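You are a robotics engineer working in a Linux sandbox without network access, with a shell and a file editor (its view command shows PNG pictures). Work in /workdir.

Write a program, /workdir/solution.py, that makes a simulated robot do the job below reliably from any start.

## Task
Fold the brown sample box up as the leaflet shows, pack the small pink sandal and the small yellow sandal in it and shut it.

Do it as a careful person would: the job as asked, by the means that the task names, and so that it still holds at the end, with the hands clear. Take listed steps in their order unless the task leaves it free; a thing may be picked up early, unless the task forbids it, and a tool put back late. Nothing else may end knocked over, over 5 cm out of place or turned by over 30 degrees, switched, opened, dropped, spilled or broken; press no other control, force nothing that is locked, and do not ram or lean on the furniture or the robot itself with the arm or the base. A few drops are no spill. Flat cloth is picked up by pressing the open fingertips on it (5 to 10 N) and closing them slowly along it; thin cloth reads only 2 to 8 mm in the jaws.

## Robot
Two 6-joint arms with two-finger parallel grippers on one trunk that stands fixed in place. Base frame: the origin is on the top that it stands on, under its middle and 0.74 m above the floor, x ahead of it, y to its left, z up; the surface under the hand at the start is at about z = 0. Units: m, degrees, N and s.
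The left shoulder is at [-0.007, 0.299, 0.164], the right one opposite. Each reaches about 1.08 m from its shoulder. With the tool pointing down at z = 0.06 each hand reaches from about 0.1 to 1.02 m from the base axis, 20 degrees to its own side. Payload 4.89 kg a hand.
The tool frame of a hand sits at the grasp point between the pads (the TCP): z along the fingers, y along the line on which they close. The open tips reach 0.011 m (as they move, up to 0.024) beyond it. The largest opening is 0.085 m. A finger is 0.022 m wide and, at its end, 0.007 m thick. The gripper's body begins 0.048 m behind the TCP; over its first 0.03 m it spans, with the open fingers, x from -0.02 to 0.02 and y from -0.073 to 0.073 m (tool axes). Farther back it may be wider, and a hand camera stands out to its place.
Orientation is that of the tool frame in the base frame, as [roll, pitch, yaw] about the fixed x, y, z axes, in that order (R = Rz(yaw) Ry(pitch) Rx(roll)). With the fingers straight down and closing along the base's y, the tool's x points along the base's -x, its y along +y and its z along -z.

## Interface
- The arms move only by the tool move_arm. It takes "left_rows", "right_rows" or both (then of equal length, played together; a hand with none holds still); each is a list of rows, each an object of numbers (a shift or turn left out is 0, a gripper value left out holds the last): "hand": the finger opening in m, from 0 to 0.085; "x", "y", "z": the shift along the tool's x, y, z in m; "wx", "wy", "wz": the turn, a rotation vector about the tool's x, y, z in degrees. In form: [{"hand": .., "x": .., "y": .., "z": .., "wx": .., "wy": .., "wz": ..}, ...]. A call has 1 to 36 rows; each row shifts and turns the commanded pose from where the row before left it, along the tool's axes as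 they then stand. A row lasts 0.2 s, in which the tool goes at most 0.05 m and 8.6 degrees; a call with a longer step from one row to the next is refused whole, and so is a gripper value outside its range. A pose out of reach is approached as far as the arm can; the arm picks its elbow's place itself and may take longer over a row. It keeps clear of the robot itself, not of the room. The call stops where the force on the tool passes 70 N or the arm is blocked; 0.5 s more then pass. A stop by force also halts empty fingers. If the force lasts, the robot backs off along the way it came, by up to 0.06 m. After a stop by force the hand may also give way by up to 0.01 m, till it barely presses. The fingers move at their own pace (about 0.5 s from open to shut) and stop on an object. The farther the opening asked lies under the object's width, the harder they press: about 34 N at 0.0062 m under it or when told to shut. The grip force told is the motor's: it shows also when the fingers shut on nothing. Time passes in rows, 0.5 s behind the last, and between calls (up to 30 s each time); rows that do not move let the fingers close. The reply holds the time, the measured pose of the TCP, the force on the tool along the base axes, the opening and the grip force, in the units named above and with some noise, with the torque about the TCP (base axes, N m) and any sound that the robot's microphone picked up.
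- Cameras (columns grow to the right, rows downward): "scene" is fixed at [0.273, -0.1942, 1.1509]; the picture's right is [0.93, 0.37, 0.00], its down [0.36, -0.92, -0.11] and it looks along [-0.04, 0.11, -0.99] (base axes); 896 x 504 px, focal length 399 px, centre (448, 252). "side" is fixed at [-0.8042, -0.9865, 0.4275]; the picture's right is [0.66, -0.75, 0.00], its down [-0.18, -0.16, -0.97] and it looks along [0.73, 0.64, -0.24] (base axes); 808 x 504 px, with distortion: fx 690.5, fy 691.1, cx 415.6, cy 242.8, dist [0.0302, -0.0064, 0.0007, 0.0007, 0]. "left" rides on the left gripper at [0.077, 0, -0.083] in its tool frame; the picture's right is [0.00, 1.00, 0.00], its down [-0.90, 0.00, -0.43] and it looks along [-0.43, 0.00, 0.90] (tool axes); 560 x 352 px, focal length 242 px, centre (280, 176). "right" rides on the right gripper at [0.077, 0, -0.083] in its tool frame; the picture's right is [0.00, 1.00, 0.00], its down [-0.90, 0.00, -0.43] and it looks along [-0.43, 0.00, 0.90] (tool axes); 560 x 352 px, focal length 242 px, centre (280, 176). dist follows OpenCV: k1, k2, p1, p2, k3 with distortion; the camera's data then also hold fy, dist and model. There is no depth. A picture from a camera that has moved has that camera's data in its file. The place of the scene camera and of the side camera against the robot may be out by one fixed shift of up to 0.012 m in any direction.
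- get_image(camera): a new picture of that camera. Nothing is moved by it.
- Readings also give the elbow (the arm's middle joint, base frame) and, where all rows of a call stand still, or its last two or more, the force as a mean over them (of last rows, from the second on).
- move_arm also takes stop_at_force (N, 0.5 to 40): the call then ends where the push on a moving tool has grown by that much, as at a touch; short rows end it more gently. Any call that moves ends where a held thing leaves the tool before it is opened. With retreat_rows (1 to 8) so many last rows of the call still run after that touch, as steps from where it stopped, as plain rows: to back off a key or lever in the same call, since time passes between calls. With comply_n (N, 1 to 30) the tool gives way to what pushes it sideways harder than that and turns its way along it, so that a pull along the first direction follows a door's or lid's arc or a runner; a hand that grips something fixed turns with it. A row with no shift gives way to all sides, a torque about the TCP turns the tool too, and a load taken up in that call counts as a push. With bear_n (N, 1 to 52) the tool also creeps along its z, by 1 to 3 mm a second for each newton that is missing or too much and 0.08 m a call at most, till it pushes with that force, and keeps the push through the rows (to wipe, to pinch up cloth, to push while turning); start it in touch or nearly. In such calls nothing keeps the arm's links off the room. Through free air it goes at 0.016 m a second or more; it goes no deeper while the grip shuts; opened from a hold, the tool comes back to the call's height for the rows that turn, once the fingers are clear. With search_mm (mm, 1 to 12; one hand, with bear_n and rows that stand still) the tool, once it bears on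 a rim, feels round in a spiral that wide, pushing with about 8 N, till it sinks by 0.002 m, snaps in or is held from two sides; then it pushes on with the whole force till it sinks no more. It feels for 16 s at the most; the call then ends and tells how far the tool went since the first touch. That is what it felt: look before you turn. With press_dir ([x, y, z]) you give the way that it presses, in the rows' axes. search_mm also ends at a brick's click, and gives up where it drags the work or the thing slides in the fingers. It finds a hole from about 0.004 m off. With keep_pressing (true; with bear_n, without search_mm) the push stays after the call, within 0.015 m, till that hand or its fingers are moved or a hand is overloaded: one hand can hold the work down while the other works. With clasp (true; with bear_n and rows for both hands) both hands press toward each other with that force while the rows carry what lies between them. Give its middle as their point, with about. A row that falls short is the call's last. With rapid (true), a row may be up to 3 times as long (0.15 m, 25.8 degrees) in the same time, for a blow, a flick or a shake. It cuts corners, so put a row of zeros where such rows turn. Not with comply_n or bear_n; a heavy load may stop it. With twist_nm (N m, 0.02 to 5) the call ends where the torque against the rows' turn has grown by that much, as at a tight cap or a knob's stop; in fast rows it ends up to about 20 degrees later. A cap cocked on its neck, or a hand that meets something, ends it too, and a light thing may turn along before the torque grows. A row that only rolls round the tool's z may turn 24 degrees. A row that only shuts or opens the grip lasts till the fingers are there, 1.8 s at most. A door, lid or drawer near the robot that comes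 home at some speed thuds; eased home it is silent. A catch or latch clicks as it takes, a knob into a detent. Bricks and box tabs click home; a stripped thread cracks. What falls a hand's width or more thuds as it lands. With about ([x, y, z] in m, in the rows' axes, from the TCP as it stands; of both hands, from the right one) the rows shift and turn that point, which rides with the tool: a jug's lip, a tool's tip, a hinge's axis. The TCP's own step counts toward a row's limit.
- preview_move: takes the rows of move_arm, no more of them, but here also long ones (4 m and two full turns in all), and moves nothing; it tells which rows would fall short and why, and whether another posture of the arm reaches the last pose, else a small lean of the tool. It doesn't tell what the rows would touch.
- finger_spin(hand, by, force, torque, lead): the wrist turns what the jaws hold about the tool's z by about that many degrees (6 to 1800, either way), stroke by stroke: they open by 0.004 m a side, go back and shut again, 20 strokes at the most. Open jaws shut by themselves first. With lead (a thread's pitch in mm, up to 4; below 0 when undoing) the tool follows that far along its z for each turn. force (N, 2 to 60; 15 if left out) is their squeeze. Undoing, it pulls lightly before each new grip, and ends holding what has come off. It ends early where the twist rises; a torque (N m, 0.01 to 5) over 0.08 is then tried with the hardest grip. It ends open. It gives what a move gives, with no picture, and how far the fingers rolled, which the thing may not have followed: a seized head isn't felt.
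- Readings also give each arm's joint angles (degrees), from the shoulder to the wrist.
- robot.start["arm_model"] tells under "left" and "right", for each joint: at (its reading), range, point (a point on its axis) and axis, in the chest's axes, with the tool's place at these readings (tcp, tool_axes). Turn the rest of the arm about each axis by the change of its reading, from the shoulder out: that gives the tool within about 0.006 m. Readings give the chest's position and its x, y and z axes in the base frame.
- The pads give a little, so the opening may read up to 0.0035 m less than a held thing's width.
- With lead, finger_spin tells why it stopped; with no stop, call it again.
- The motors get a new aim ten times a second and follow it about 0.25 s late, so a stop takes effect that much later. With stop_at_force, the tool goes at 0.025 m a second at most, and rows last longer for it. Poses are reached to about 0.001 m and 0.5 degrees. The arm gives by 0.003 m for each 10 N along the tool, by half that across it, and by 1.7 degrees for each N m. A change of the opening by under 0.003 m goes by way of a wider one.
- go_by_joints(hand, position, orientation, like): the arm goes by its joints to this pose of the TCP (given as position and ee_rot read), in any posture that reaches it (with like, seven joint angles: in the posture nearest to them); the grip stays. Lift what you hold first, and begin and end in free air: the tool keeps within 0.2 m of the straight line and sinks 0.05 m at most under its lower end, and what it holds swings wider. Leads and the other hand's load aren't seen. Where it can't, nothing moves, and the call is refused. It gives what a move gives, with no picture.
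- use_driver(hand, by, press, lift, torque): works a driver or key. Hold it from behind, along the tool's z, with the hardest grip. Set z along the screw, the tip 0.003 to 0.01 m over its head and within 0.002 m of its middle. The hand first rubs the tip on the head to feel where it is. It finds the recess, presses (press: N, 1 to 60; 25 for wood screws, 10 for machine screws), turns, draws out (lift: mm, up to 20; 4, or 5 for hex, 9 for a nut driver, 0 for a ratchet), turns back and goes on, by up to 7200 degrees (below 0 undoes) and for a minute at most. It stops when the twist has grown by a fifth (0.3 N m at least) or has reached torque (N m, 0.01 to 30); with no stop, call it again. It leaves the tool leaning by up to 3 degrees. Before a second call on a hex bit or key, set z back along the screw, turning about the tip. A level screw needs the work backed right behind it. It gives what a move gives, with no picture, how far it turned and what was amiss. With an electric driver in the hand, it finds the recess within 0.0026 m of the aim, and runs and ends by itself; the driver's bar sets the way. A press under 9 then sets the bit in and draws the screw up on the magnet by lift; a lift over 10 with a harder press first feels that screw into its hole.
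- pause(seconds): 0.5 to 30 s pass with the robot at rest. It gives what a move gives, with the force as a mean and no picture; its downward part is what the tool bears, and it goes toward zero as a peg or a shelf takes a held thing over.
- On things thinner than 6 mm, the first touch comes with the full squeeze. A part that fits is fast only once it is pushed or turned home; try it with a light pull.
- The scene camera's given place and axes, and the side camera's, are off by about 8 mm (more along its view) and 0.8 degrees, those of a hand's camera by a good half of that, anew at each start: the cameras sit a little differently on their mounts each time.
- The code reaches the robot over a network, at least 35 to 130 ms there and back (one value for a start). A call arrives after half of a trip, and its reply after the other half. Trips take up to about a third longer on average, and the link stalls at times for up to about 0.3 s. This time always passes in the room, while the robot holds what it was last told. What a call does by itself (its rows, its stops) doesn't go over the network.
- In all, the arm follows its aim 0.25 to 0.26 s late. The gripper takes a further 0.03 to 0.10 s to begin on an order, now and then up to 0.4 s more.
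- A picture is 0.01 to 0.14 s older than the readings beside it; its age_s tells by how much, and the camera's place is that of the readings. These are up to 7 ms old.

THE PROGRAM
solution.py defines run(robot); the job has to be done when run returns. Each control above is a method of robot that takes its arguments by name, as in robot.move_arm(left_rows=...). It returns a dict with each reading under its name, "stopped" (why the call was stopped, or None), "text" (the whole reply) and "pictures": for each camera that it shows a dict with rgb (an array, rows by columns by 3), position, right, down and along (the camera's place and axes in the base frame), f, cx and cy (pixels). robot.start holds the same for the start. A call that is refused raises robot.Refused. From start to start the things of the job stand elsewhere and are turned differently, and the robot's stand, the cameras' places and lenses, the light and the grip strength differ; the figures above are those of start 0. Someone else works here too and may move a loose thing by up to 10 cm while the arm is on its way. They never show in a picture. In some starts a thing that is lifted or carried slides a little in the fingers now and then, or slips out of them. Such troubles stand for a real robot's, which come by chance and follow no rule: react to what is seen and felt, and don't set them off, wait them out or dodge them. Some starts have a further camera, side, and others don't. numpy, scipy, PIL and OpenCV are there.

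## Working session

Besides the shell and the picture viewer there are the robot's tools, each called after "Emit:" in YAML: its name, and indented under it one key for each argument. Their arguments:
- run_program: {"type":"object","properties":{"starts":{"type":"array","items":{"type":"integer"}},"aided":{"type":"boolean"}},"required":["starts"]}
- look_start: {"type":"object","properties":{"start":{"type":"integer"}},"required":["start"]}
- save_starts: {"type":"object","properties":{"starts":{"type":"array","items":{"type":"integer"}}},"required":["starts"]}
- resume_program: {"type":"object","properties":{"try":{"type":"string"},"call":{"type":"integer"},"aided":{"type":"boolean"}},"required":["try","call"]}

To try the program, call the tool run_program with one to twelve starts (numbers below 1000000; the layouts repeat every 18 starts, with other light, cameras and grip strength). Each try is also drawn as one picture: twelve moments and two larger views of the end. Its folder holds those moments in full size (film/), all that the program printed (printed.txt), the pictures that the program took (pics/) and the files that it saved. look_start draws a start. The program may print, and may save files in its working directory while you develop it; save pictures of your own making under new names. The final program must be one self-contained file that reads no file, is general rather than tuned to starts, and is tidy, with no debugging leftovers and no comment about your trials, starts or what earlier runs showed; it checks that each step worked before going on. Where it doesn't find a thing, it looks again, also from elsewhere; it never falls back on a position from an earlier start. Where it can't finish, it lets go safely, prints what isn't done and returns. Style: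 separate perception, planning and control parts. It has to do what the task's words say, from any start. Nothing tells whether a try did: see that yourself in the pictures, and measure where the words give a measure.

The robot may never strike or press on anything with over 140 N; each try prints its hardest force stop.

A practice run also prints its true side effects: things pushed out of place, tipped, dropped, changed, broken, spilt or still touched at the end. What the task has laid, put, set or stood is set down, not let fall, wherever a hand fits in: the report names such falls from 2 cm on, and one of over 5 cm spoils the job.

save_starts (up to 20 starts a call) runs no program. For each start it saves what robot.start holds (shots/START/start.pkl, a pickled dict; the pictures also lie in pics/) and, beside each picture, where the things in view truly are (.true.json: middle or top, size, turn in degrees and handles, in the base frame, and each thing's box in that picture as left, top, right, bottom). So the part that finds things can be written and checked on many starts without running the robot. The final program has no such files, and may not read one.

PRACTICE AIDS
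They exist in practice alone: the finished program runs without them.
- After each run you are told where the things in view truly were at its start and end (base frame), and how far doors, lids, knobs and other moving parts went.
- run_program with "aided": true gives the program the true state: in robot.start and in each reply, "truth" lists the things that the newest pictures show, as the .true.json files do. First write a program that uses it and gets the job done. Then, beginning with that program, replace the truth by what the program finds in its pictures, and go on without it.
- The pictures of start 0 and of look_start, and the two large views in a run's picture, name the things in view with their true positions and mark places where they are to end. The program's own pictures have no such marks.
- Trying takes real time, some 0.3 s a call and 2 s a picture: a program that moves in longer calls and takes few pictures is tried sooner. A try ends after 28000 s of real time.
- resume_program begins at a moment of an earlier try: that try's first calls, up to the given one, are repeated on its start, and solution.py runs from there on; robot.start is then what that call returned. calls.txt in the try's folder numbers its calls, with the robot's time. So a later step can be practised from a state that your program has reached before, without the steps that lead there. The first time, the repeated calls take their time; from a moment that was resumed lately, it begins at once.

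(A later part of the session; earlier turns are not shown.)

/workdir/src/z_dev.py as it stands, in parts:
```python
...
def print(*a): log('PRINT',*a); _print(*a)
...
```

```bash
cd /workdir && grep -n "stripe(views, sandal) >" src/a_vision.py && sed -n '/^def contrast/,/^def search_sandal/p' src/a_vision.py && sed -n '/^def search_sandal/,/^def [a-z_]*(.*$/p' src/a_vision.py | head -60; cat tools/final.sh; wc -l src/*.py
```

```text
345:            if stripe(views, sandal) > 0.7 and shows_sandal(views, colour, sandal):
def contrast(views, mask, sandal, patterns):
    """By how much more the mask covers the first of the sandal's patterns than the second, in the best view from above."""
    on, off = (rolled(points, sandal.toppled) @ sandal.axes.T + sandal.origin for points in patterns)
    return max((view.sample(mask(view), on).mean() - view.sample(mask(view), off).mean()
                for view in views if unit(view.position - sandal.origin)[2] > 0.6), default=0.0)


def shows_sandal(views, colour, sandal, least=0.4):
    """Whether a view from above shows the straps at that place."""
    return contrast(views, lambda view: view.straps[colour], sandal, (ON_STRAPS, OFF_STRAPS)) > least


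def stripe(views, sandal):
    """How plainly the white edge of a toppled sandal's sole shows."""
    return contrast(views, lambda view: view.white, sandal, STRIPES[sandal.toppled])


def match_sandal(views, colour, low, high, toppled):
    """The likeliest place of a sandal that lies that way up, by its straps and its sole."""
    along = np.roll(SOLE, -1, 0) - np.roll(SOLE, 1, 0)
    outward = along[:, ::-1] * vec(-1, 1) / np.hypot(*along.T)[:, None]

    def straps(places):
        return sum(view.sample(view.straps[colour], places) for view in views) * (places[..., 0] > TABLE_EDGE)

    def sole(places):
        return sum(view.sample(view.white if toppled else view.pale, places) for view in views)

    sandal = Place(0, 0, 0)
    for cell, turns in ((0.004, np.arange(0, 360, 5 if toppled else 10)), (0.001, np.arange(-12, 13, 1.5))):
        rims = [np.array([(*point, SOLE_TOP) for point in SOLE + side * (cell + 0.001) * outward]) for side in (-1, 1)]
        layers = [(ON_STRAPS, 1.0, straps), (OFF_STRAPS, -0.7, straps)]
        layers += zip(STRIPES[toppled], (1.2, -0.6), [sole] * 2) if toppled else zip(rims, (0.6, -0.6), [sole] * 2)
        sandal = best_place([(rolled(points, toppled), *rest) for points, *rest in layers], low, high, sandal.angle + turns, cell)
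        low, high = sandal.origin[:2] - 0.008, sandal.origin[:2] + 0.008
    return Place(*sandal.origin[:2], sandal.angle, toppled)


def search_sandal(views, colour, low, high):
def search_sandal(views, colour, low, high):
    """The sandal's place, on its sole or on its edge; None if no view shows it."""
    flat = match_sandal(views, colour, low, high, 0)
    if not shows_sandal(views, colour, flat, 0.88):
        for sandal in (match_sandal(views, colour, low, high, side) for side in (1, -1)):
            if stripe(views, sandal) > 0.7 and shows_sandal(views, colour, sandal):
                return sandal
    return flat if shows_sandal(views, colour, flat) else None


def find_heaps(views, box, sandals):
#!/bin/bash
cd /workdir; cat src/[a-y]_*.py > solution.py; python3 -c "import ast;ast.parse(open('/workdir/solution.py').read())"; wc solution.py; md5sum solution.py; date
    85 src/a_base.py
    94 src/a_things.py
   375 src/a_vision.py
   147 src/b_kin.py
   245 src/c_plan.py
   108 src/d_view.py
   246 src/e_fold.py
    93 src/f_pack.py
   153 src/i_ctrl.py
   557 src/j_job.py
    83 src/z_dev.py
  2186 total
```

```bash
cd /workdir && sed -i 's/if stripe(views, sandal) > 0.7 and shows_sandal(views, colour, sandal):/if stripe(views, sandal) > 0.62 and shows_sandal(views, colour, sandal, 0.3):/' src/a_vision.py && tools/final.sh && awk 'length>140' solution.py; grep -n "ON_SOLE\|share_of" solution.py; python3 -m pyflakes solution.py 2>/dev/null; python3 - <<'E'
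import ast,re
s=open('/workdir/solution.py').read()
t=ast.parse(s)
names=[]
for n in ast.walk(t):
    if isinstance(n,(ast.FunctionDef,ast.ClassDef)): names.append(n.name)
for n in t.body:
    if isinstance(n,ast.Assign):
        for x in n.targets:
            for y in ast.walk(x):
                if isinstance(y,ast.Name): names.append(y.id)
for n in names:
    if len(re.findall(r'\b'+n+r'\b',s))<2: print('unused',n)
E
cp solution.py old/final_v6.py; cp -r src old/src_v6
```

```text
  2103  13369 108923 solution.py
4f3f469af85abc7d6d1e5676a7031ea7  solution.py
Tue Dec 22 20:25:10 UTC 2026
unused run
unused __getitem__
```

Emit:
run_program:
  starts: [86,89,95,97,98,99,100,101,102,104,109,110]

```text
start 86: the program ran to its end; ended at 687 s after 399 calls; force stops 0; side effects: none; picture: runs/108_start86/film.png
truly, at the start (base frame, m): brown sample box middle [0.117, -0.242, 0.002], turned -162.0 degrees; small pink sandal middle [0.053, 0.178, 0.015], turned 76.0 degrees; brown sample box inside top [0.117, -0.243, 0.003], turned -162.0 degrees; small yellow sandal middle [0.184, 0.043, 0.015], turned -8.0 degrees; grey t-shirt middle [0.43, -0.019, 0.047]; box leaflet middle [0.638, -0.316, 0.133], turned -91.0 degrees; folded teal t-shirt middle [0.467, -0.724, 0.029], turned -89.0 degrees; brown sample box left lid wing middle [0.303, -0.422, 0.002], turned to 0.0 degrees (shut 90.0, open 0.0); folded teal t-shirt middle [0.484, -0.719, 0.009], turned -91.0 degrees; jewel stud middle [0.438, 0.234, 0.022], turned 0.0 degrees; low glitter strap middle [0.524, 0.302, 0.025], turned 0.0 degrees; brown sample box lid flap middle [0.221, -0.557, 0.002], turned to 0.0 degrees (shut 90.0, open 0.0); tall silver strap middle [0.47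, 0.302, 0.034], turned 0.0 degrees; brown sample box left back ear middle [0.276, -0.307, 0.002], turned to 0.0 degrees (shut 90.0, open 0.0); brown sample box lid middle [0.188, -0.456, 0.002], turned to 0.0 degrees (shut 90.0, open 0.0)
truly, at the end (base frame, m): brown sample box middle [0.19, -0.131, 0.002], turned -144.0 degrees; small yellow sandal middle [0.218, -0.113, 0.018], turned 127.0 degrees; brown sample box wall top middle [0.14, -0.063, 0.06], turned to 82.0 degrees (shut 90.0, open 0.0); brown sample box lid middle [0.194, -0.136, 0.057], turned to 93.9 degrees (shut 90.0, open 0.0); brown sample box back wall middle [0.241, -0.201, 0.031], turned to 87.9 degrees (shut 90.0, open 0.0); brown sample box front wall middle [0.138, -0.061, 0.031], turned to 89.6 degrees (shut 90.0, open 0.0); brown sample box inner wall middle [0.142, -0.066, 0.032], turned to 97.3 degrees (shut 90.0, open 0.0); brown sample box left back ear middle [0.297, -0.155, 0.03], turned to 89.6 degrees (shut 90.0, open 0.0); brown sample box lid flap middle [0.145, -0.07, 0.03], turned to 86.0 degrees (shut 90.0, open 0.0); brown sample box left front ear middle [0.198, -0.021, 0.03], turned to 89.6 degrees (shut 90.0, open 0.0); brown sample box left lid wing middle [0.27, -0.077, 0.034], turned to 90.7 degrees (shut 90.0, open 0.0); brown sample box right back ear middle [0.181, -0.241, 0.031], turned to 89.8 degrees (shut 90.0, open 0.0); brown sample box left side middle [0.271, -0.071, 0.031], turned to 90.4 degrees (shut 90.0, open 0.0); brown sample box right front ear middle [0.082, -0.106, 0.031], turned to 89.6 degrees (shut 90.0, open 0.0); brown sample box right lid wing middle [0.115, -0.191, 0.034], turned to 92.5 degrees (shut 90.0, open 0.0); brown sample box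 right side middle [0.108, -0.191, 0.031], turned to 89.6 degrees (shut 90.0, open 0.0)
truly, parts that move: brown sample box left lid wing turns from 90 (shut) to 0 (open) degrees: 0 at the start, 0 to 172 on the way, 90.7 at the end; brown sample box lid flap turns from 90 (shut) to 0 (open) degrees: 0 at the start, -0.2 to 119.7 on the way, 86 at the end; brown sample box left back ear turns from 90 (shut) to 0 (open) degrees: 0 at the start, -78.1 to 160.5 on the way, 89.6 at the end; brown sample box lid turns from 90 (shut) to 0 (open) degrees: 0 at the start, -0.2 to 93.9 on the way, 93.9 at the end; brown sample box left side turns from 90 (shut) to 0 (open) degrees: 0 at the start, 0 to 161.3 on the way, 90.4 at the end; brown sample box front wall turns from 90 (shut) to 0 (open) degrees: -0 at the start, -6.5 to 90.5 on the way, 89.6 at the end; brown sample box back wall turns from 90 (shut) to 0 (open) degrees: -0 at the start, -4.8 to 90.5 on the way, 87.9 at the end; brown sample box wall top turns from 90 (shut) to 0 (open) degrees: -0 at the start, -0.6 to 82.1 on the way, 82 at the end
Trouble with the step 'pull the blank clear': the jaws missed the yellow sandal or lost it
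The box is folded, packed and shut.

start 89: the program ran to its end; ended at 685 s after 388 calls; force stops 1, the hardest at 70 N; side effects: none; picture: runs/108_start89/film.png
truly, at the start (base frame, m): brown sample box middle [0.21, -0.27, 0.002], turned 178.0 degrees; small pink sandal middle [0.059, 0.162, 0.015], turned 145.0 degrees; brown sample box inside top [0.21, -0.272, 0.003], turned 178.0 degrees; small yellow sandal middle [0.156, 0.005, 0.015], turned 15.0 degrees; grey t-shirt middle [0.43, -0.019, 0.047]; box leaflet middle [0.636, -0.298, 0.133], turned -93.0 degrees; brown sample box left front ear middle [0.345, -0.162, 0.002], turned to -0.0 degrees (shut 90.0, open 0.0); folded teal t-shirt middle [0.467, -0.724, 0.029], turned -89.0 degrees; folded teal t-shirt middle [0.484, -0.719, 0.009], turned -91.0 degrees; brown sample box left lid wing middle [0.322, -0.504, 0.002], turned to 0.0 degrees (shut 90.0, open 0.0); brown sample box left side middle [0.341, -0.275, 0.002], turned to 0.0 degrees (shut 90.0, open 0.0); brown sample box left back ear middle [0.337, -0.387, 0.002], turned to 0.0 degrees (shut 90.0, open 0.0); jewel stud middle [0.438, 0.234, 0.022], turned 0.0 degrees; brown sample box inner wall middle [0.217, -0.09, 0.002], turned to -0.0 degrees (shut 90.0, open 0.0); brown sample box wall top middle [0.216, -0.122, 0.002], turned to -0.0 degrees (shut 90.0, open 0.0); brown sample box front wall middle [0.214, -0.155, 0.002], turned to -0.0 degrees (shut 90.0, open 0.0)
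truly, at the end (base frame, m): brown sample box middle [0.189, -0.13, 0.002], turned -145.0 degrees; brown sample box inside top [0.19, -0.131, 0.003], turned -145.0 degrees; small yellow sandal middle [0.165, -0.154, 0.018], turned 125.0 degrees; brown sample box wall top middle [0.141, -0.061, 0.06], turned to 83.5 degrees (shut 90.0, open 0.0); brown sample box lid middle [0.193, -0.135, 0.057], turned to 93.6 degrees (shut 90.0, open 0.0); brown sample box back wall middle [0.239, -0.201, 0.031], turned to 88.0 degrees (shut 90.0, open 0.0); brown sample box front wall middle [0.139, -0.059, 0.031], turned to 89.6 degrees (shut 90.0, open 0.0); brown sample box inner wall middle [0.143, -0.064, 0.032], turned to 95.8 degrees (shut 90.0, open 0.0); brown sample box left back ear middle [0.295, -0.156, 0.03], turned to 90.2 degrees (shut 90.0, open 0.0); brown sample box lid flap middle [0.145, -0.068, 0.03], turned to 86.3 degrees (shut 90.0, open 0.0); brown sample box left front ear middle [0.199, -0.02, 0.03], turned to 89.6 degrees (shut 90.0, open 0.0); brown sample box left lid wing middle [0.27, -0.077, 0.035], turned to 90.5 degrees (shut 90.0, open 0.0); brown sample box left side middle [0.271, -0.071, 0.031], turned to 90.3 degrees (shut 90.0, open 0.0); brown sample box right front ear middle [0.082, -0.103, 0.031], turned to 89.6 degrees (shut 90.0, open 0.0); brown sample box right side middle [0.105, -0.188, 0.031], turned to 89.6 degrees (shut 90.0, open 0.0); grey t-shirt middle [0.43, -0.019, 0.047]
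truly, parts that move: brown sample box left front ear turns from 90 (shut) to 0 (open) degrees: -0 at the start, -78.2 to 160.4 on the way, 89.6 at the end; brown sample box left lid wing turns from 90 (shut) to 0 (open) degrees: 0 at the start, 0 to 172 on the way, 90.5 at the end; brown sample box left side turns from 90 (shut) to 0 (open) degrees: 0 at the start, 0 to 161.3 on the way, 90.3 at the end; brown sample box left back ear turns from 90 (shut) to 0 (open) degrees: 0 at the start, -78.2 to 161 on the way, 90.2 at the end; brown sample box inner wall turns from 90 (shut) to 0 (open) degrees: -0 at the start, -0 to 124.8 on the way, 95.8 at the end; brown sample box wall top turns from 90 (shut) to 0 (open) degrees: -0 at the start, -0.5 to 84.1 on the way, 83.5 at the end; brown sample box front wall turns from 90 (shut) to 0 (open) degrees: -0 at the start, -1.5 to 90.5 on the way, 89.6 at the end; brown sample box back wall turns from 90 (shut) to 0 (open) degrees: -0 at the start, -4.8 to 90.5 on the way, 88 at the end
Trouble with the step 'roll the front wall in': the left hand was stopped (stopped in row 2 (right hand): the force on the tool passed its limit at 70 N (the readings are from after the stop); the commanded pose is now the measured one)
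The box is folded, packed and shut.

start 95: the program ran to its end; ended at 769 s after 434 calls; force stops 0; side effects: none; picture: runs/108_start95/film.png
truly, at the start (base frame, m): brown sample box middle [0.233, -0.234, 0.002], turned 167.0 degrees; small pink sandal middle [0.068, 0.202, 0.015], turned -75.0 degrees; brown sample box inside top [0.232, -0.236, 0.003], turned 167.0 degrees; small yellow sandal middle [0.203, 0.069, 0.015], turned -21.0 degrees; grey t-shirt middle [0.429, -0.019, 0.047]; brown sample box left lid wing middle [0.299, -0.485, 0.002], turned to 0.0 degrees (shut 90.0, open 0.0); brown sample box left back ear middle [0.335, -0.373, 0.002], turned to 0.4 degrees (shut 90.0, open 0.0); brown sample box left front ear middle [0.385, -0.153, 0.002], turned to -0.0 degrees (shut 90.0, open 0.0); box leaflet middle [0.607, -0.296, 0.133], turned -91.0 degrees; brown sample box lid middle [0.183, -0.455, 0.002], turned to -0.0 degrees (shut 90.0, open 0.0); folded teal t-shirt middle [0.467, -0.724, 0.029], turned -89.0 degrees; brown sample box left side middle [0.36, -0.263, 0.002], turned to 0.0 degrees (shut 90.0, open 0.0); brown sample box inner wall middle [0.272, -0.059, 0.004], turned to 0.7 degrees (shut 90.0, open 0.0); brown sample box back wall middle [0.207, -0.347, 0.002], turned to 0.0 degrees (shut 90.0, open 0.0); folded teal t-shirt middle [0.484, -0.719, 0.009], turned -91.0 degrees; brown sample box lid flap middle [0.159, -0.558, 0.002], turned to 0.0 degrees (shut 90.0, open 0.0)
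truly, at the end (base frame, m): brown sample box middle [0.191, -0.128, 0.002], turned -144.0 degrees; small pink sandal middle [0.219, -0.11, 0.018], turned 125.0 degrees; brown sample box inside top [0.192, -0.129, 0.003], turned -144.0 degrees; small yellow sandal middle [0.165, -0.153, 0.018], turned -54.0 degrees; brown sample box wall top middle [0.141, -0.061, 0.06], turned to 79.9 degrees (shut 90.0, open 0.0); brown sample box lid middle [0.195, -0.133, 0.056], turned to 94.3 degrees (shut 90.0, open 0.0); brown sample box back wall middle [0.243, -0.198, 0.031], turned to 88.0 degrees (shut 90.0, open 0.0); brown sample box front wall middle [0.139, -0.058, 0.031], turned to 89.6 degrees (shut 90.0, open 0.0); brown sample box inner wall middle [0.143, -0.064, 0.032], turned to 99.3 degrees (shut 90.0, open 0.0); brown sample box left back ear middle [0.298, -0.152, 0.03], turned to 90.5 degrees (shut 90.0, open 0.0); brown sample box lid flap middle [0.146, -0.067, 0.028], turned to 85.6 degrees (shut 90.0, open 0.0); brown sample box left front ear middle [0.199, -0.018, 0.03], turned to 89.6 degrees (shut 90.0, open 0.0); brown sample box left lid wing middle [0.271, -0.074, 0.033], turned to 90.7 degrees (shut 90.0, open 0.0); brown sample box right back ear middle [0.182, -0.237, 0.031], turned to 90.8 degrees (shut 90.0, open 0.0); brown sample box left side middle [0.272, -0.068, 0.031], turned to 90.2 degrees (shut 90.0, open 0.0); brown sample box right front ear middle [0.083, -0.104, 0.031], turned to 89.6 degrees (shut 90.0, open 0.0)
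truly, parts that move: brown sample box left lid wing turns from 90 (shut) to 0 (open) degrees: 0 at the start, 0 to 172 on the way, 90.7 at the end; brown sample box left back ear turns from 90 (shut) to 0 (open) degrees: 0.4 at the start, -78.8 to 160.3 on the way, 90.5 at the end; brown sample box left front ear turns from 90 (shut) to 0 (open) degrees: -0 at the start, -78.8 to 160.1 on the way, 89.6 at the end; brown sample box lid turns from 90 (shut) to 0 (open) degrees: -0 at the start, -0.3 to 94.3 on the way, 94.3 at the end; brown sample box left side turns from 90 (shut) to 0 (open) degrees: 0 at the start, 0 to 161.8 on the way, 90.2 at the end; brown sample box inner wall turns from 90 (shut) to 0 (open) degrees: 0.7 at the start, 0.1 to 126.5 on the way, 99.3 at the end; brown sample box back wall turns from 90 (shut) to 0 (open) degrees: 0 at the start, -4.6 to 90.5 on the way, 88 at the end; brown sample box lid flap turns from 90 (shut) to 0 (open) degrees: 0 at the start, -0.1 to 123.5 on the way, 85.6 at the end
The box is folded, packed and shut.

start 97: the program ran to its end; ended at 635 s after 370 calls; force stops 0; side effects: none; picture: runs/108_start97/film.png
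truly, at the start (base frame, m): brown sample box middle [0.176, -0.203, 0.002], turned -170.0 degrees; small pink sandal middle [0.091, 0.222, 0.015], turned -2.0 degrees; brown sample box inside top [0.176, -0.204, 0.003], turned -170.0 degrees; small yellow sandal middle [0.113, 0.09, 0.015], turned -78.0 degrees; box leaflet middle [0.627, -0.299, 0.133], turned -92.0 degrees; low glitter strap middle [0.524, 0.302, 0.025], turned 0.0 degrees; tall silver strap middle [0.47, 0.302, 0.034], turned 0.0 degrees; jewel stud middle [0.438, 0.234, 0.022], turned 0.0 degrees; grey t-shirt middle [0.43, -0.019, 0.047]; padded heel pin middle [0.498, 0.386, 0.033], turned 0.0 degrees; brown sample box left lid wing middle [0.334, -0.408, 0.002], turned to 0.0 degrees (shut 90.0, open 0.0); brown sample box left back ear middle [0.324, -0.291, 0.002], turned to 0.0 degrees (shut 90.0, open 0.0); right footbed middle [0.311, 0.294, 0.033], turned 0.0 degrees; pegged heel middle [0.494, 0.458, 0.026], turned 0.0 degrees; bent shank middle [0.257, 0.212, 0.035], turned 0.0 degrees; brown sample box left side middle [0.304, -0.18, 0.002], turned to 0.0 degrees (shut 90.0, open 0.0)
truly, at the end (base frame, m): brown sample box middle [0.19, -0.13, 0.002], turned -143.0 degrees; small yellow sandal middle [0.216, -0.112, 0.018], turned 125.0 degrees; brown sample box wall top middle [0.14, -0.064, 0.06], turned to 81.0 degrees (shut 90.0, open 0.0); brown sample box lid middle [0.195, -0.136, 0.058], turned to 93.4 degrees (shut 90.0, open 0.0); brown sample box back wall middle [0.243, -0.201, 0.031], turned to 87.9 degrees (shut 90.0, open 0.0); brown sample box front wall middle [0.138, -0.061, 0.031], turned to 89.6 degrees (shut 90.0, open 0.0); brown sample box inner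 wall middle [0.143, -0.067, 0.032], turned to 98.2 degrees (shut 90.0, open 0.0); brown sample box left back ear middle [0.298, -0.154, 0.031], turned to 89.5 degrees (shut 90.0, open 0.0); brown sample box lid flap middle [0.145, -0.07, 0.031], turned to 86.5 degrees (shut 90.0, open 0.0); brown sample box left front ear middle [0.198, -0.02, 0.031], turned to 89.6 degrees (shut 90.0, open 0.0); brown sample box left lid wing middle [0.27, -0.075, 0.035], turned to 89.9 degrees (shut 90.0, open 0.0); brown sample box left side middle [0.272, -0.07, 0.031], turned to 89.9 degrees (shut 90.0, open 0.0); brown sample box right front ear middle [0.082, -0.107, 0.031], turned to 89.6 degrees (shut 90.0, open 0.0); brown sample box right lid wing middle [0.116, -0.191, 0.035], turned to 91.5 degrees (shut 90.0, open 0.0); brown sample box right side middle [0.109, -0.191, 0.031], turned to 89.5 degrees (shut 90.0, open 0.0); grey t-shirt middle [0.43, -0.019, 0.047]
truly, parts that move: brown sample box left lid wing turns from 90 (shut) to 0 (open) degrees: 0 at the start, 0 to 172 on the way, 89.9 at the end; brown sample box left back ear turns from 90 (shut) to 0 (open) degrees: 0 at the start, -78.3 to 159.4 on the way, 89.5 at the end; brown sample box left side turns from 90 (shut) to 0 (open) degrees: 0 at the start, 0 to 161.3 on the way, 89.9 at the end; brown sample box front wall turns from 90 (shut) to 0 (open) degrees: -0 at the start, -3.7 to 90.5 on the way, 89.6 at the end; brown sample box back wall turns from 90 (shut) to 0 (open) degrees: -0 at the start, -4.9 to 90.5 on the way, 87.9 at the end; brown sample box wall top turns from 90 (shut) to 0 (open) degrees: -0 at the start, -0.5 to 81.6 on the way, 81 at the end; brown sample box left front ear turns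 from 90 (shut) to 0 (open) degrees: -0 at the start, -78.4 to 160.6 on the way, 89.6 at the end; brown sample box right side turns from 90 (shut) to 0 (open) degrees: 0 at the start, 0 to 162.3 on the way, 89.5 at the end
The box is folded, packed and shut.

start 98: the program ran to its end; ended at 658 s after 382 calls; force stops 0; side effects: none; picture: runs/108_start98/film.png
truly, at the start (base frame, m): brown sample box middle [0.115, -0.206, 0.002], turned -178.0 degrees; small pink sandal middle [0.103, 0.128, 0.015], turned -9.0 degrees; brown sample box inside top [0.115, -0.208, 0.003], turned -178.0 degrees; small yellow sandal middle [0.133, 0.05, 0.015], turned 0.0 degrees; box leaflet middle [0.627, -0.323, 0.133], turned -89.0 degrees; grey t-shirt middle [0.43, -0.019, 0.047]; brown sample box left lid wing middle [0.243, -0.431, 0.002], turned to 0.0 degrees (shut 90.0, open 0.0); folded teal t-shirt middle [0.467, -0.724, 0.029], turned -89.0 degrees; folded teal t-shirt middle [0.484, -0.719, 0.009], turned -91.0 degrees; brown sample box left back ear middle [0.25, -0.314, 0.002], turned to 0.0 degrees (shut 90.0, open 0.0); jewel stud middle [0.438, 0.234, 0.022], turned 0.0 degrees; brown sample box lid flap middle [0.127, -0.538, 0.002], turned to 0.0 degrees (shut 90.0, open 0.0); brown sample box lid middle [0.123, -0.432, 0.002], turned to 0.0 degrees (shut 90.0, open 0.0); low glitter strap middle [0.524, 0.302, 0.025], turned 0.0 degrees; tall silver strap middle [0.47, 0.302, 0.034], turned 0.0 degrees; brown sample box left side middle [0.246, -0.201, 0.002], turned to 0.0 degrees (shut 90.0, open 0.0)
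truly, at the end (base frame, m): brown sample box middle [0.191, -0.131, 0.002], turned -143.0 degrees; small pink sandal middle [0.222, -0.115, 0.018], turned 126.0 degrees; small yellow sandal middle [0.166, -0.151, 0.018], turned -54.0 degrees; brown sample box wall top middle [0.141, -0.064, 0.06], turned to 80.2 degrees (shut 90.0, open 0.0); brown sample box lid middle [0.195, -0.137, 0.057], turned to 93.7 degrees (shut 90.0, open 0.0); brown sample box back wall middle [0.243, -0.202, 0.031], turned to 87.9 degrees (shut 90.0, open 0.0); brown sample box front wall middle [0.139, -0.061, 0.031], turned to 89.6 degrees (shut 90.0, open 0.0); brown sample box inner wall middle [0.144, -0.067, 0.032], turned to 99.0 degrees (shut 90.0, open 0.0); brown sample box left back ear middle [0.299, -0.155, 0.031], turned to 89.5 degrees (shut 90.0, open 0.0); brown sample box lid flap middle [0.146, -0.071, 0.03], turned to 86.1 degrees (shut 90.0, open 0.0); brown sample box left front ear middle [0.2, -0.021, 0.031], turned to 89.6 degrees (shut 90.0, open 0.0); brown sample box left lid wing middle [0.272, -0.077, 0.034], turned to 89.9 degrees (shut 90.0, open 0.0); brown sample box right back ear middle [0.183, -0.241, 0.031], turned to 89.8 degrees (shut 90.0, open 0.0); brown sample box left side middle [0.273, -0.071, 0.031], turned to 89.6 degrees (shut 90.0, open 0.0); brown sample box right front ear middle [0.083, -0.107, 0.031], turned to 89.6 degrees (shut 90.0, open 0.0); brown sample box right lid wing middle [0.116, -0.192, 0.034], turned to 91.3 degrees (shut 90.0, open 0.0)
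truly, parts that move: brown sample box left lid wing turns from 90 (shut) to 0 (open) degrees: 0 at the start, 0 to 172 on the way, 89.9 at the end; brown sample box left back ear turns from 90 (shut) to 0 (open) degrees: 0 at the start, -78.6 to 160.3 on the way, 89.5 at the end; brown sample box lid flap turns from 90 (shut) to 0 (open) degrees: 0 at the start, -0.2 to 116.9 on the way, 86.1 at the end; brown sample box lid turns from 90 (shut) to 0 (open) degrees: 0 at the start, -0.7 to 93.7 on the way, 93.7 at the end; brown sample box left side turns from 90 (shut) to 0 (open) degrees: 0 at the start, 0 to 161.4 on the way, 89.6 at the end; brown sample box front wall turns from 90 (shut) to 0 (open) degrees: -0 at the start, -2.8 to 90.5 on the way, 89.6 at the end; brown sample box wall top turns from 90 (shut) to 0 (open) degrees: -0 at the start, -0.6 to 80.4 on the way, 80.2 at the end; brown sample box right side turns from 90 (shut) to 0 (open) degrees: 0 at the start, 0 to 162.3 on the way, 89.6 at the end
The box is folded, packed and shut.

start 99: the program ran to its end; ended at 650 s after 373 calls; force stops 0; side effects: none; picture: runs/108_start99/film.png
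truly, at the start (base frame, m): brown sample box middle [0.098, -0.214, 0.002], turned -147.0 degrees; small pink sandal middle [0.143, 0.131, 0.015], turned 178.0 degrees; brown sample box inside top [0.099, -0.215, 0.003], turned -147.0 degrees; small yellow sandal middle [0.21, 0.025, 0.015], turned -12.0 degrees; grey t-shirt middle [0.43, -0.019, 0.047]; box leaflet middle [0.61, -0.319, 0.133], turned -93.0 degrees; folded teal t-shirt middle [0.467, -0.724, 0.029], turned -89.0 degrees; folded teal t-shirt middle [0.484, -0.719, 0.009], turned -91.0 degrees; jewel stud middle [0.438, 0.234, 0.022], turned 0.0 degrees; brown sample box lid flap middle [0.28, -0.492, 0.002], turned to 0.0 degrees (shut 90.0, open 0.0); bent shank middle [0.257, 0.212, 0.035], turned 0.0 degrees; tall silver strap middle [0.47, 0.302, 0.034], turned 0.0 degrees; brown sample box left side middle [0.208, -0.142, 0.002], turned to 0.0 degrees (shut 90.0, open 0.0); brown sample box left lid wing middle [0.324, -0.341, 0.002], turned to 0.0 degrees (shut 90.0, open 0.0); low glitter strap middle [0.524, 0.302, 0.025], turned 0.0 degrees; brown sample box left back ear middle [0.269, -0.237, 0.002], turned to 0.0 degrees (shut 90.0, open 0.0)
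truly, at the end (base frame, m): brown sample box middle [0.192, -0.132, 0.002], turned -143.0 degrees; small pink sandal middle [0.219, -0.112, 0.018], turned 126.0 degrees; brown sample box inside top [0.193, -0.133, 0.003], turned -143.0 degrees; small yellow sandal middle [0.168, -0.153, 0.018], turned -54.0 degrees; brown sample box wall top middle [0.142, -0.065, 0.06], turned to 80.7 degrees (shut 90.0, open 0.0); brown sample box lid middle [0.196, -0.137, 0.056], turned to 94.4 degrees (shut 90.0, open 0.0); brown sample box back wall middle [0.244, -0.202, 0.031], turned to 88.0 degrees (shut 90.0, open 0.0); brown sample box front wall middle [0.14, -0.062, 0.031], turned to 89.6 degrees (shut 90.0, open 0.0); brown sample box inner wall middle [0.145, -0.068, 0.032], turned to 98.5 degrees (shut 90.0, open 0.0); brown sample box left back ear middle [0.3, -0.156, 0.03], turned to 89.5 degrees (shut 90.0, open 0.0); brown sample box lid flap middle [0.147, -0.071, 0.028], turned to 85.5 degrees (shut 90.0, open 0.0); brown sample box left front ear middle [0.2, -0.022, 0.03], turned to 89.6 degrees (shut 90.0, open 0.0); brown sample box left lid wing middle [0.272, -0.077, 0.033], turned to 90.6 degrees (shut 90.0, open 0.0); brown sample box left side middle [0.274, -0.071, 0.031], turned to 90.2 degrees (shut 90.0, open 0.0); brown sample box right front ear middle [0.084, -0.108, 0.031], turned to 89.6 degrees (shut 90.0, open 0.0); brown sample box right lid wing middle [0.118, -0.192, 0.033], turned to 92.4 degrees (shut 90.0, open 0.0)
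truly, parts that move: brown sample box lid flap turns from 90 (shut) to 0 (open) degrees: 0 at the start, -0.1 to 122.1 on the way, 85.5 at the end; brown sample box left side turns from 90 (shut) to 0 (open) degrees: 0 at the start, -0.1 to 162.1 on the way, 90.2 at the end; brown sample box left lid wing turns from 90 (shut) to 0 (open) degrees: 0 at the start, 0 to 172 on the way, 90.6 at the end; brown sample box left back ear turns from 90 (shut) to 0 (open) degrees: 0 at the start, -78.9 to 159.6 on the way, 89.5 at the end; brown sample box front wall turns from 90 (shut) to 0 (open) degrees: -0 at the start, -3.7 to 90.5 on the way, 89.6 at the end; brown sample box wall top turns from 90 (shut) to 0 (open) degrees: -0 at the start, -0.5 to 81.3 on the way, 80.7 at the end; brown sample box left front ear turns from 90 (shut) to 0 (open) degrees: -0 at the start, -78.8 to 160.6 on the way, 89.6 at the end; brown sample box inner wall turns from 90 (shut) to 0 (open) degrees: -0 at the start, -0 to 129.8 on the way, 98.5 at the end
The box is folded, packed and shut.

start 100: the program ran to its end; ended at 674 s after 382 calls; force stops 0; side effects: none; picture: runs/108_start100/film.png
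truly, at the start (base frame, m): brown sample box middle [0.09, -0.188, 0.002], turned -179.0 degrees; small pink sandal middle [0.02, 0.171, 0.015], turned -126.0 degrees; brown sample box inside top [0.09, -0.19, 0.003], turned -179.0 degrees; small yellow sandal middle [0.133, 0.05, 0.015], turned 0.0 degrees; grey t-shirt middle [0.43, -0.019, 0.047]; folded teal t-shirt middle [0.467, -0.724, 0.029], turned -89.0 degrees; folded teal t-shirt middle [0.484, -0.719, 0.009], turned -91.0 degrees; box leaflet middle [0.645, -0.289, 0.133], turned -91.0 degrees; brown sample box left front ear middle [0.218, -0.073, 0.002], turned to -0.0 degrees (shut 90.0, open 0.0); jewel stud middle [0.438, 0.234, 0.022], turned 0.0 degrees; brown sample box left lid wing middle [0.213, -0.416, 0.002], turned to 0.0 degrees (shut 90.0, open 0.0); brown sample box left side middle [0.22, -0.186, 0.002], turned to 0.0 degrees (shut 90.0, open 0.0); bent shank middle [0.257, 0.212, 0.035], turned 0.0 degrees; tall silver strap middle [0.47, 0.302, 0.034], turned 0.0 degrees; low glitter strap middle [0.524, 0.302, 0.025], turned 0.0 degrees; brown sample box left back ear middle [0.222, -0.298, 0.002], turned to 0.0 degrees (shut 90.0, open 0.0)
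truly, at the end (base frame, m): brown sample box middle [0.19, -0.132, 0.002], turned -143.0 degrees; small pink sandal middle [0.217, -0.115, 0.018], turned 126.0 degrees; brown sample box inside top [0.191, -0.134, 0.003], turned -143.0 degrees; small yellow sandal middle [0.166, -0.152, 0.018], turned -56.0 degrees; brown sample box wall top middle [0.14, -0.065, 0.06], turned to 82.2 degrees (shut 90.0, open 0.0); brown sample box lid middle [0.194, -0.138, 0.059], turned to 92.3 degrees (shut 90.0, open 0.0); brown sample box front wall middle [0.139, -0.063, 0.031], turned to 89.6 degrees (shut 90.0, open 0.0); brown sample box back wall middle [0.242, -0.203, 0.031], turned to 87.8 degrees (shut 90.0, open 0.0); brown sample box lid flap middle [0.145, -0.072, 0.035], turned to 87.5 degrees (shut 90.0, open 0.0); brown sample box inner wall middle [0.143, -0.068, 0.032], turned to 97.0 degrees (shut 90.0, open 0.0); brown sample box left back ear middle [0.298, -0.157, 0.03], turned to 89.5 degrees (shut 90.0, open 0.0); brown sample box left front ear middle [0.198, -0.023, 0.03], turned to 89.6 degrees (shut 90.0, open 0.0); brown sample box left lid wing middle [0.27, -0.078, 0.037], turned to 90.8 degrees (shut 90.0, open 0.0); brown sample box right front ear middle [0.082, -0.108, 0.031], turned to 89.6 degrees (shut 90.0, open 0.0); brown sample box right back ear middle [0.182, -0.242, 0.031], turned to 89.7 degrees (shut 90.0, open 0.0); brown sample box left side middle [0.272, -0.072, 0.031], turned to 90.3 degrees (shut 90.0, open 0.0)
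truly, parts that move: brown sample box left front ear turns from 90 (shut) to 0 (open) degrees: -0 at the start, -78.6 to 159.7 on the way, 89.6 at the end; brown sample box left lid wing turns from 90 (shut) to 0 (open) degrees: 0 at the start, 0 to 172 on the way, 90.8 at the end; brown sample box left side turns from 90 (shut) to 0 (open) degrees: 0 at the start, 0 to 161.4 on the way, 90.3 at the end; brown sample box left back ear turns from 90 (shut) to 0 (open) degrees: 0 at the start, -78.6 to 160.8 on the way, 89.5 at the end; brown sample box front wall turns from 90 (shut) to 0 (open) degrees: -0 at the start, -6.2 to 90.5 on the way, 89.6 at the end; brown sample box wall top turns from 90 (shut) to 0 (open) degrees: -0 at the start, -0.6 to 82.2 on the way, 82.2 at the end; brown sample box back wall turns from 90 (shut) to 0 (open) degrees: -0 at the start, -4.8 to 90.5 on the way, 87.8 at the end; brown sample box right side turns from 90 (shut) to 0 (open) degrees: 0 at the start, 0 to 162.2 on the way, 88.8 at the end
The box is folded, packed and shut.

start 101: the program ran to its end; ended at 630 s after 372 calls; force stops 0; side effects: none; picture: runs/108_start101/film.png
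truly, at the start (base frame, m): brown sample box middle [0.179, -0.223, 0.002], turned -166.0 degrees; small pink sandal middle [0.042, 0.202, 0.015], turned -178.0 degrees; brown sample box inside top [0.18, -0.225, 0.003], turned -166.0 degrees; small yellow sandal middle [0.196, 0.082, 0.015], turned 2.0 degrees; folded teal t-shirt middle [0.467, -0.724, 0.029], turned -89.0 degrees; folded teal t-shirt middle [0.484, -0.719, 0.009], turned -91.0 degrees; grey t-shirt middle [0.43, -0.019, 0.047]; brown sample box lid flap middle [0.258, -0.546, 0.002], turned to 0.0 degrees (shut 90.0, open 0.0); brown sample box left lid wing middle [0.35, -0.418, 0.002], turned to 0.0 degrees (shut 90.0, open 0.0); box leaflet middle [0.596, -0.331, 0.133], turned -88.0 degrees; brown sample box left front ear middle [0.28, -0.083, 0.002], turned to -0.0 degrees (shut 90.0, open 0.0); brown sample box lid middle [0.233, -0.443, 0.002], turned to 0.0 degrees (shut 90.0, open 0.0); brown sample box left side middle [0.306, -0.192, 0.002], turned to 0.0 degrees (shut 90.0, open 0.0); brown sample box left back ear middle [0.333, -0.302, 0.002], turned to 0.0 degrees (shut 90.0, open 0.0); blue t-shirt middle [0.125, -0.739, 0.047]; bent shank middle [0.257, 0.212, 0.035], turned 0.0 degrees
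truly, at the end (base frame, m): brown sample box middle [0.191, -0.13, 0.002], turned -144.0 degrees; small pink sandal middle [0.219, -0.109, 0.018], turned 124.0 degrees; brown sample box inside top [0.192, -0.131, 0.003], turned -144.0 degrees; small yellow sandal middle [0.163, -0.15, 0.018], turned 125.0 degrees; brown sample box wall top middle [0.142, -0.062, 0.06], turned to 84.1 degrees (shut 90.0, open 0.0); brown sample box lid middle [0.195, -0.136, 0.057], turned to 93.8 degrees (shut 90.0, open 0.0); brown sample box back wall middle [0.242, -0.201, 0.031], turned to 87.9 degrees (shut 90.0, open 0.0); brown sample box front wall middle [0.14, -0.059, 0.031], turned to 89.5 degrees (shut 90.0, open 0.0); brown sample box inner wall middle [0.144, -0.065, 0.032], turned to 95.1 degrees (shut 90.0, open 0.0); brown sample box left back ear middle [0.298, -0.155, 0.031], turned to 89.5 degrees (shut 90.0, open 0.0); brown sample box lid flap middle [0.147, -0.069, 0.03], turned to 86.1 degrees (shut 90.0, open 0.0); brown sample box left front ear middle [0.2, -0.02, 0.031], turned to 89.6 degrees (shut 90.0, open 0.0); brown sample box left lid wing middle [0.272, -0.076, 0.034], turned to 90.2 degrees (shut 90.0, open 0.0); brown sample box left side middle [0.273, -0.07, 0.031], turned to 89.9 degrees (shut 90.0, open 0.0); brown sample box right front ear middle [0.083, -0.105, 0.031], turned to 89.6 degrees (shut 90.0, open 0.0); brown sample box right lid wing middle [0.115, -0.19, 0.034], turned to 91.7 degrees (shut 90.0, open 0.0)
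truly, parts that move: brown sample box lid flap turns from 90 (shut) to 0 (open) degrees: 0 at the start, -0.2 to 119.5 on the way, 86.1 at the end; brown sample box left lid wing turns from 90 (shut) to 0 (open) degrees: 0 at the start, 0 to 172 on the way, 90.2 at the end; brown sample box left front ear turns from 90 (shut) to 0 (open) degrees: -0 at the start, -78.9 to 160.6 on the way, 89.6 at the end; brown sample box lid turns from 90 (shut) to 0 (open) degrees: 0 at the start, -0.5 to 93.8 on the way, 93.8 at the end; brown sample box left side turns from 90 (shut) to 0 (open) degrees: 0 at the start, 0 to 161.6 on the way, 89.9 at the end; brown sample box left back ear turns from 90 (shut) to 0 (open) degrees: 0 at the start, -78.8 to 160 on the way, 89.5 at the end; brown sample box front wall turns from 90 (shut) to 0 (open) degrees: -0 at the start, -6.1 to 90.5 on the way, 89.5 at the end; brown sample box back wall turns from 90 (shut) to 0 (open) degrees: -0 at the start, -4.3 to 90.5 on the way, 87.9 at the end
The box is folded, packed and shut.

start 102: the program ran to its end; ended at 646 s after 385 calls; force stops 0; side effects: none; picture: runs/108_start102/film.png
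truly, at the start (base frame, m): brown sample box middle [0.148, -0.155, 0.002], turned -176.0 degrees; small pink sandal middle [0.216, 0.194, 0.015], turned 172.0 degrees; brown sample box inside top [0.149, -0.157, 0.003], turned -176.0 degrees; small yellow sandal middle [0.211, 0.113, 0.015], turned 2.0 degrees; box leaflet middle [0.638, -0.274, 0.133], turned -90.0 degrees; grey t-shirt middle [0.43, 0.031, 0.047]; jewel stud middle [0.438, 0.284, 0.022], turned 0.0 degrees; low glitter strap middle [0.524, 0.352, 0.025], turned 0.0 degrees; tall silver strap middle [0.47, 0.352, 0.034], turned 0.0 degrees; padded heel pin middle [0.498, 0.436, 0.033], turned 0.0 degrees; brown sample box left lid wing middle [0.285, -0.375, 0.002], turned to 0.0 degrees (shut 90.0, open 0.0)
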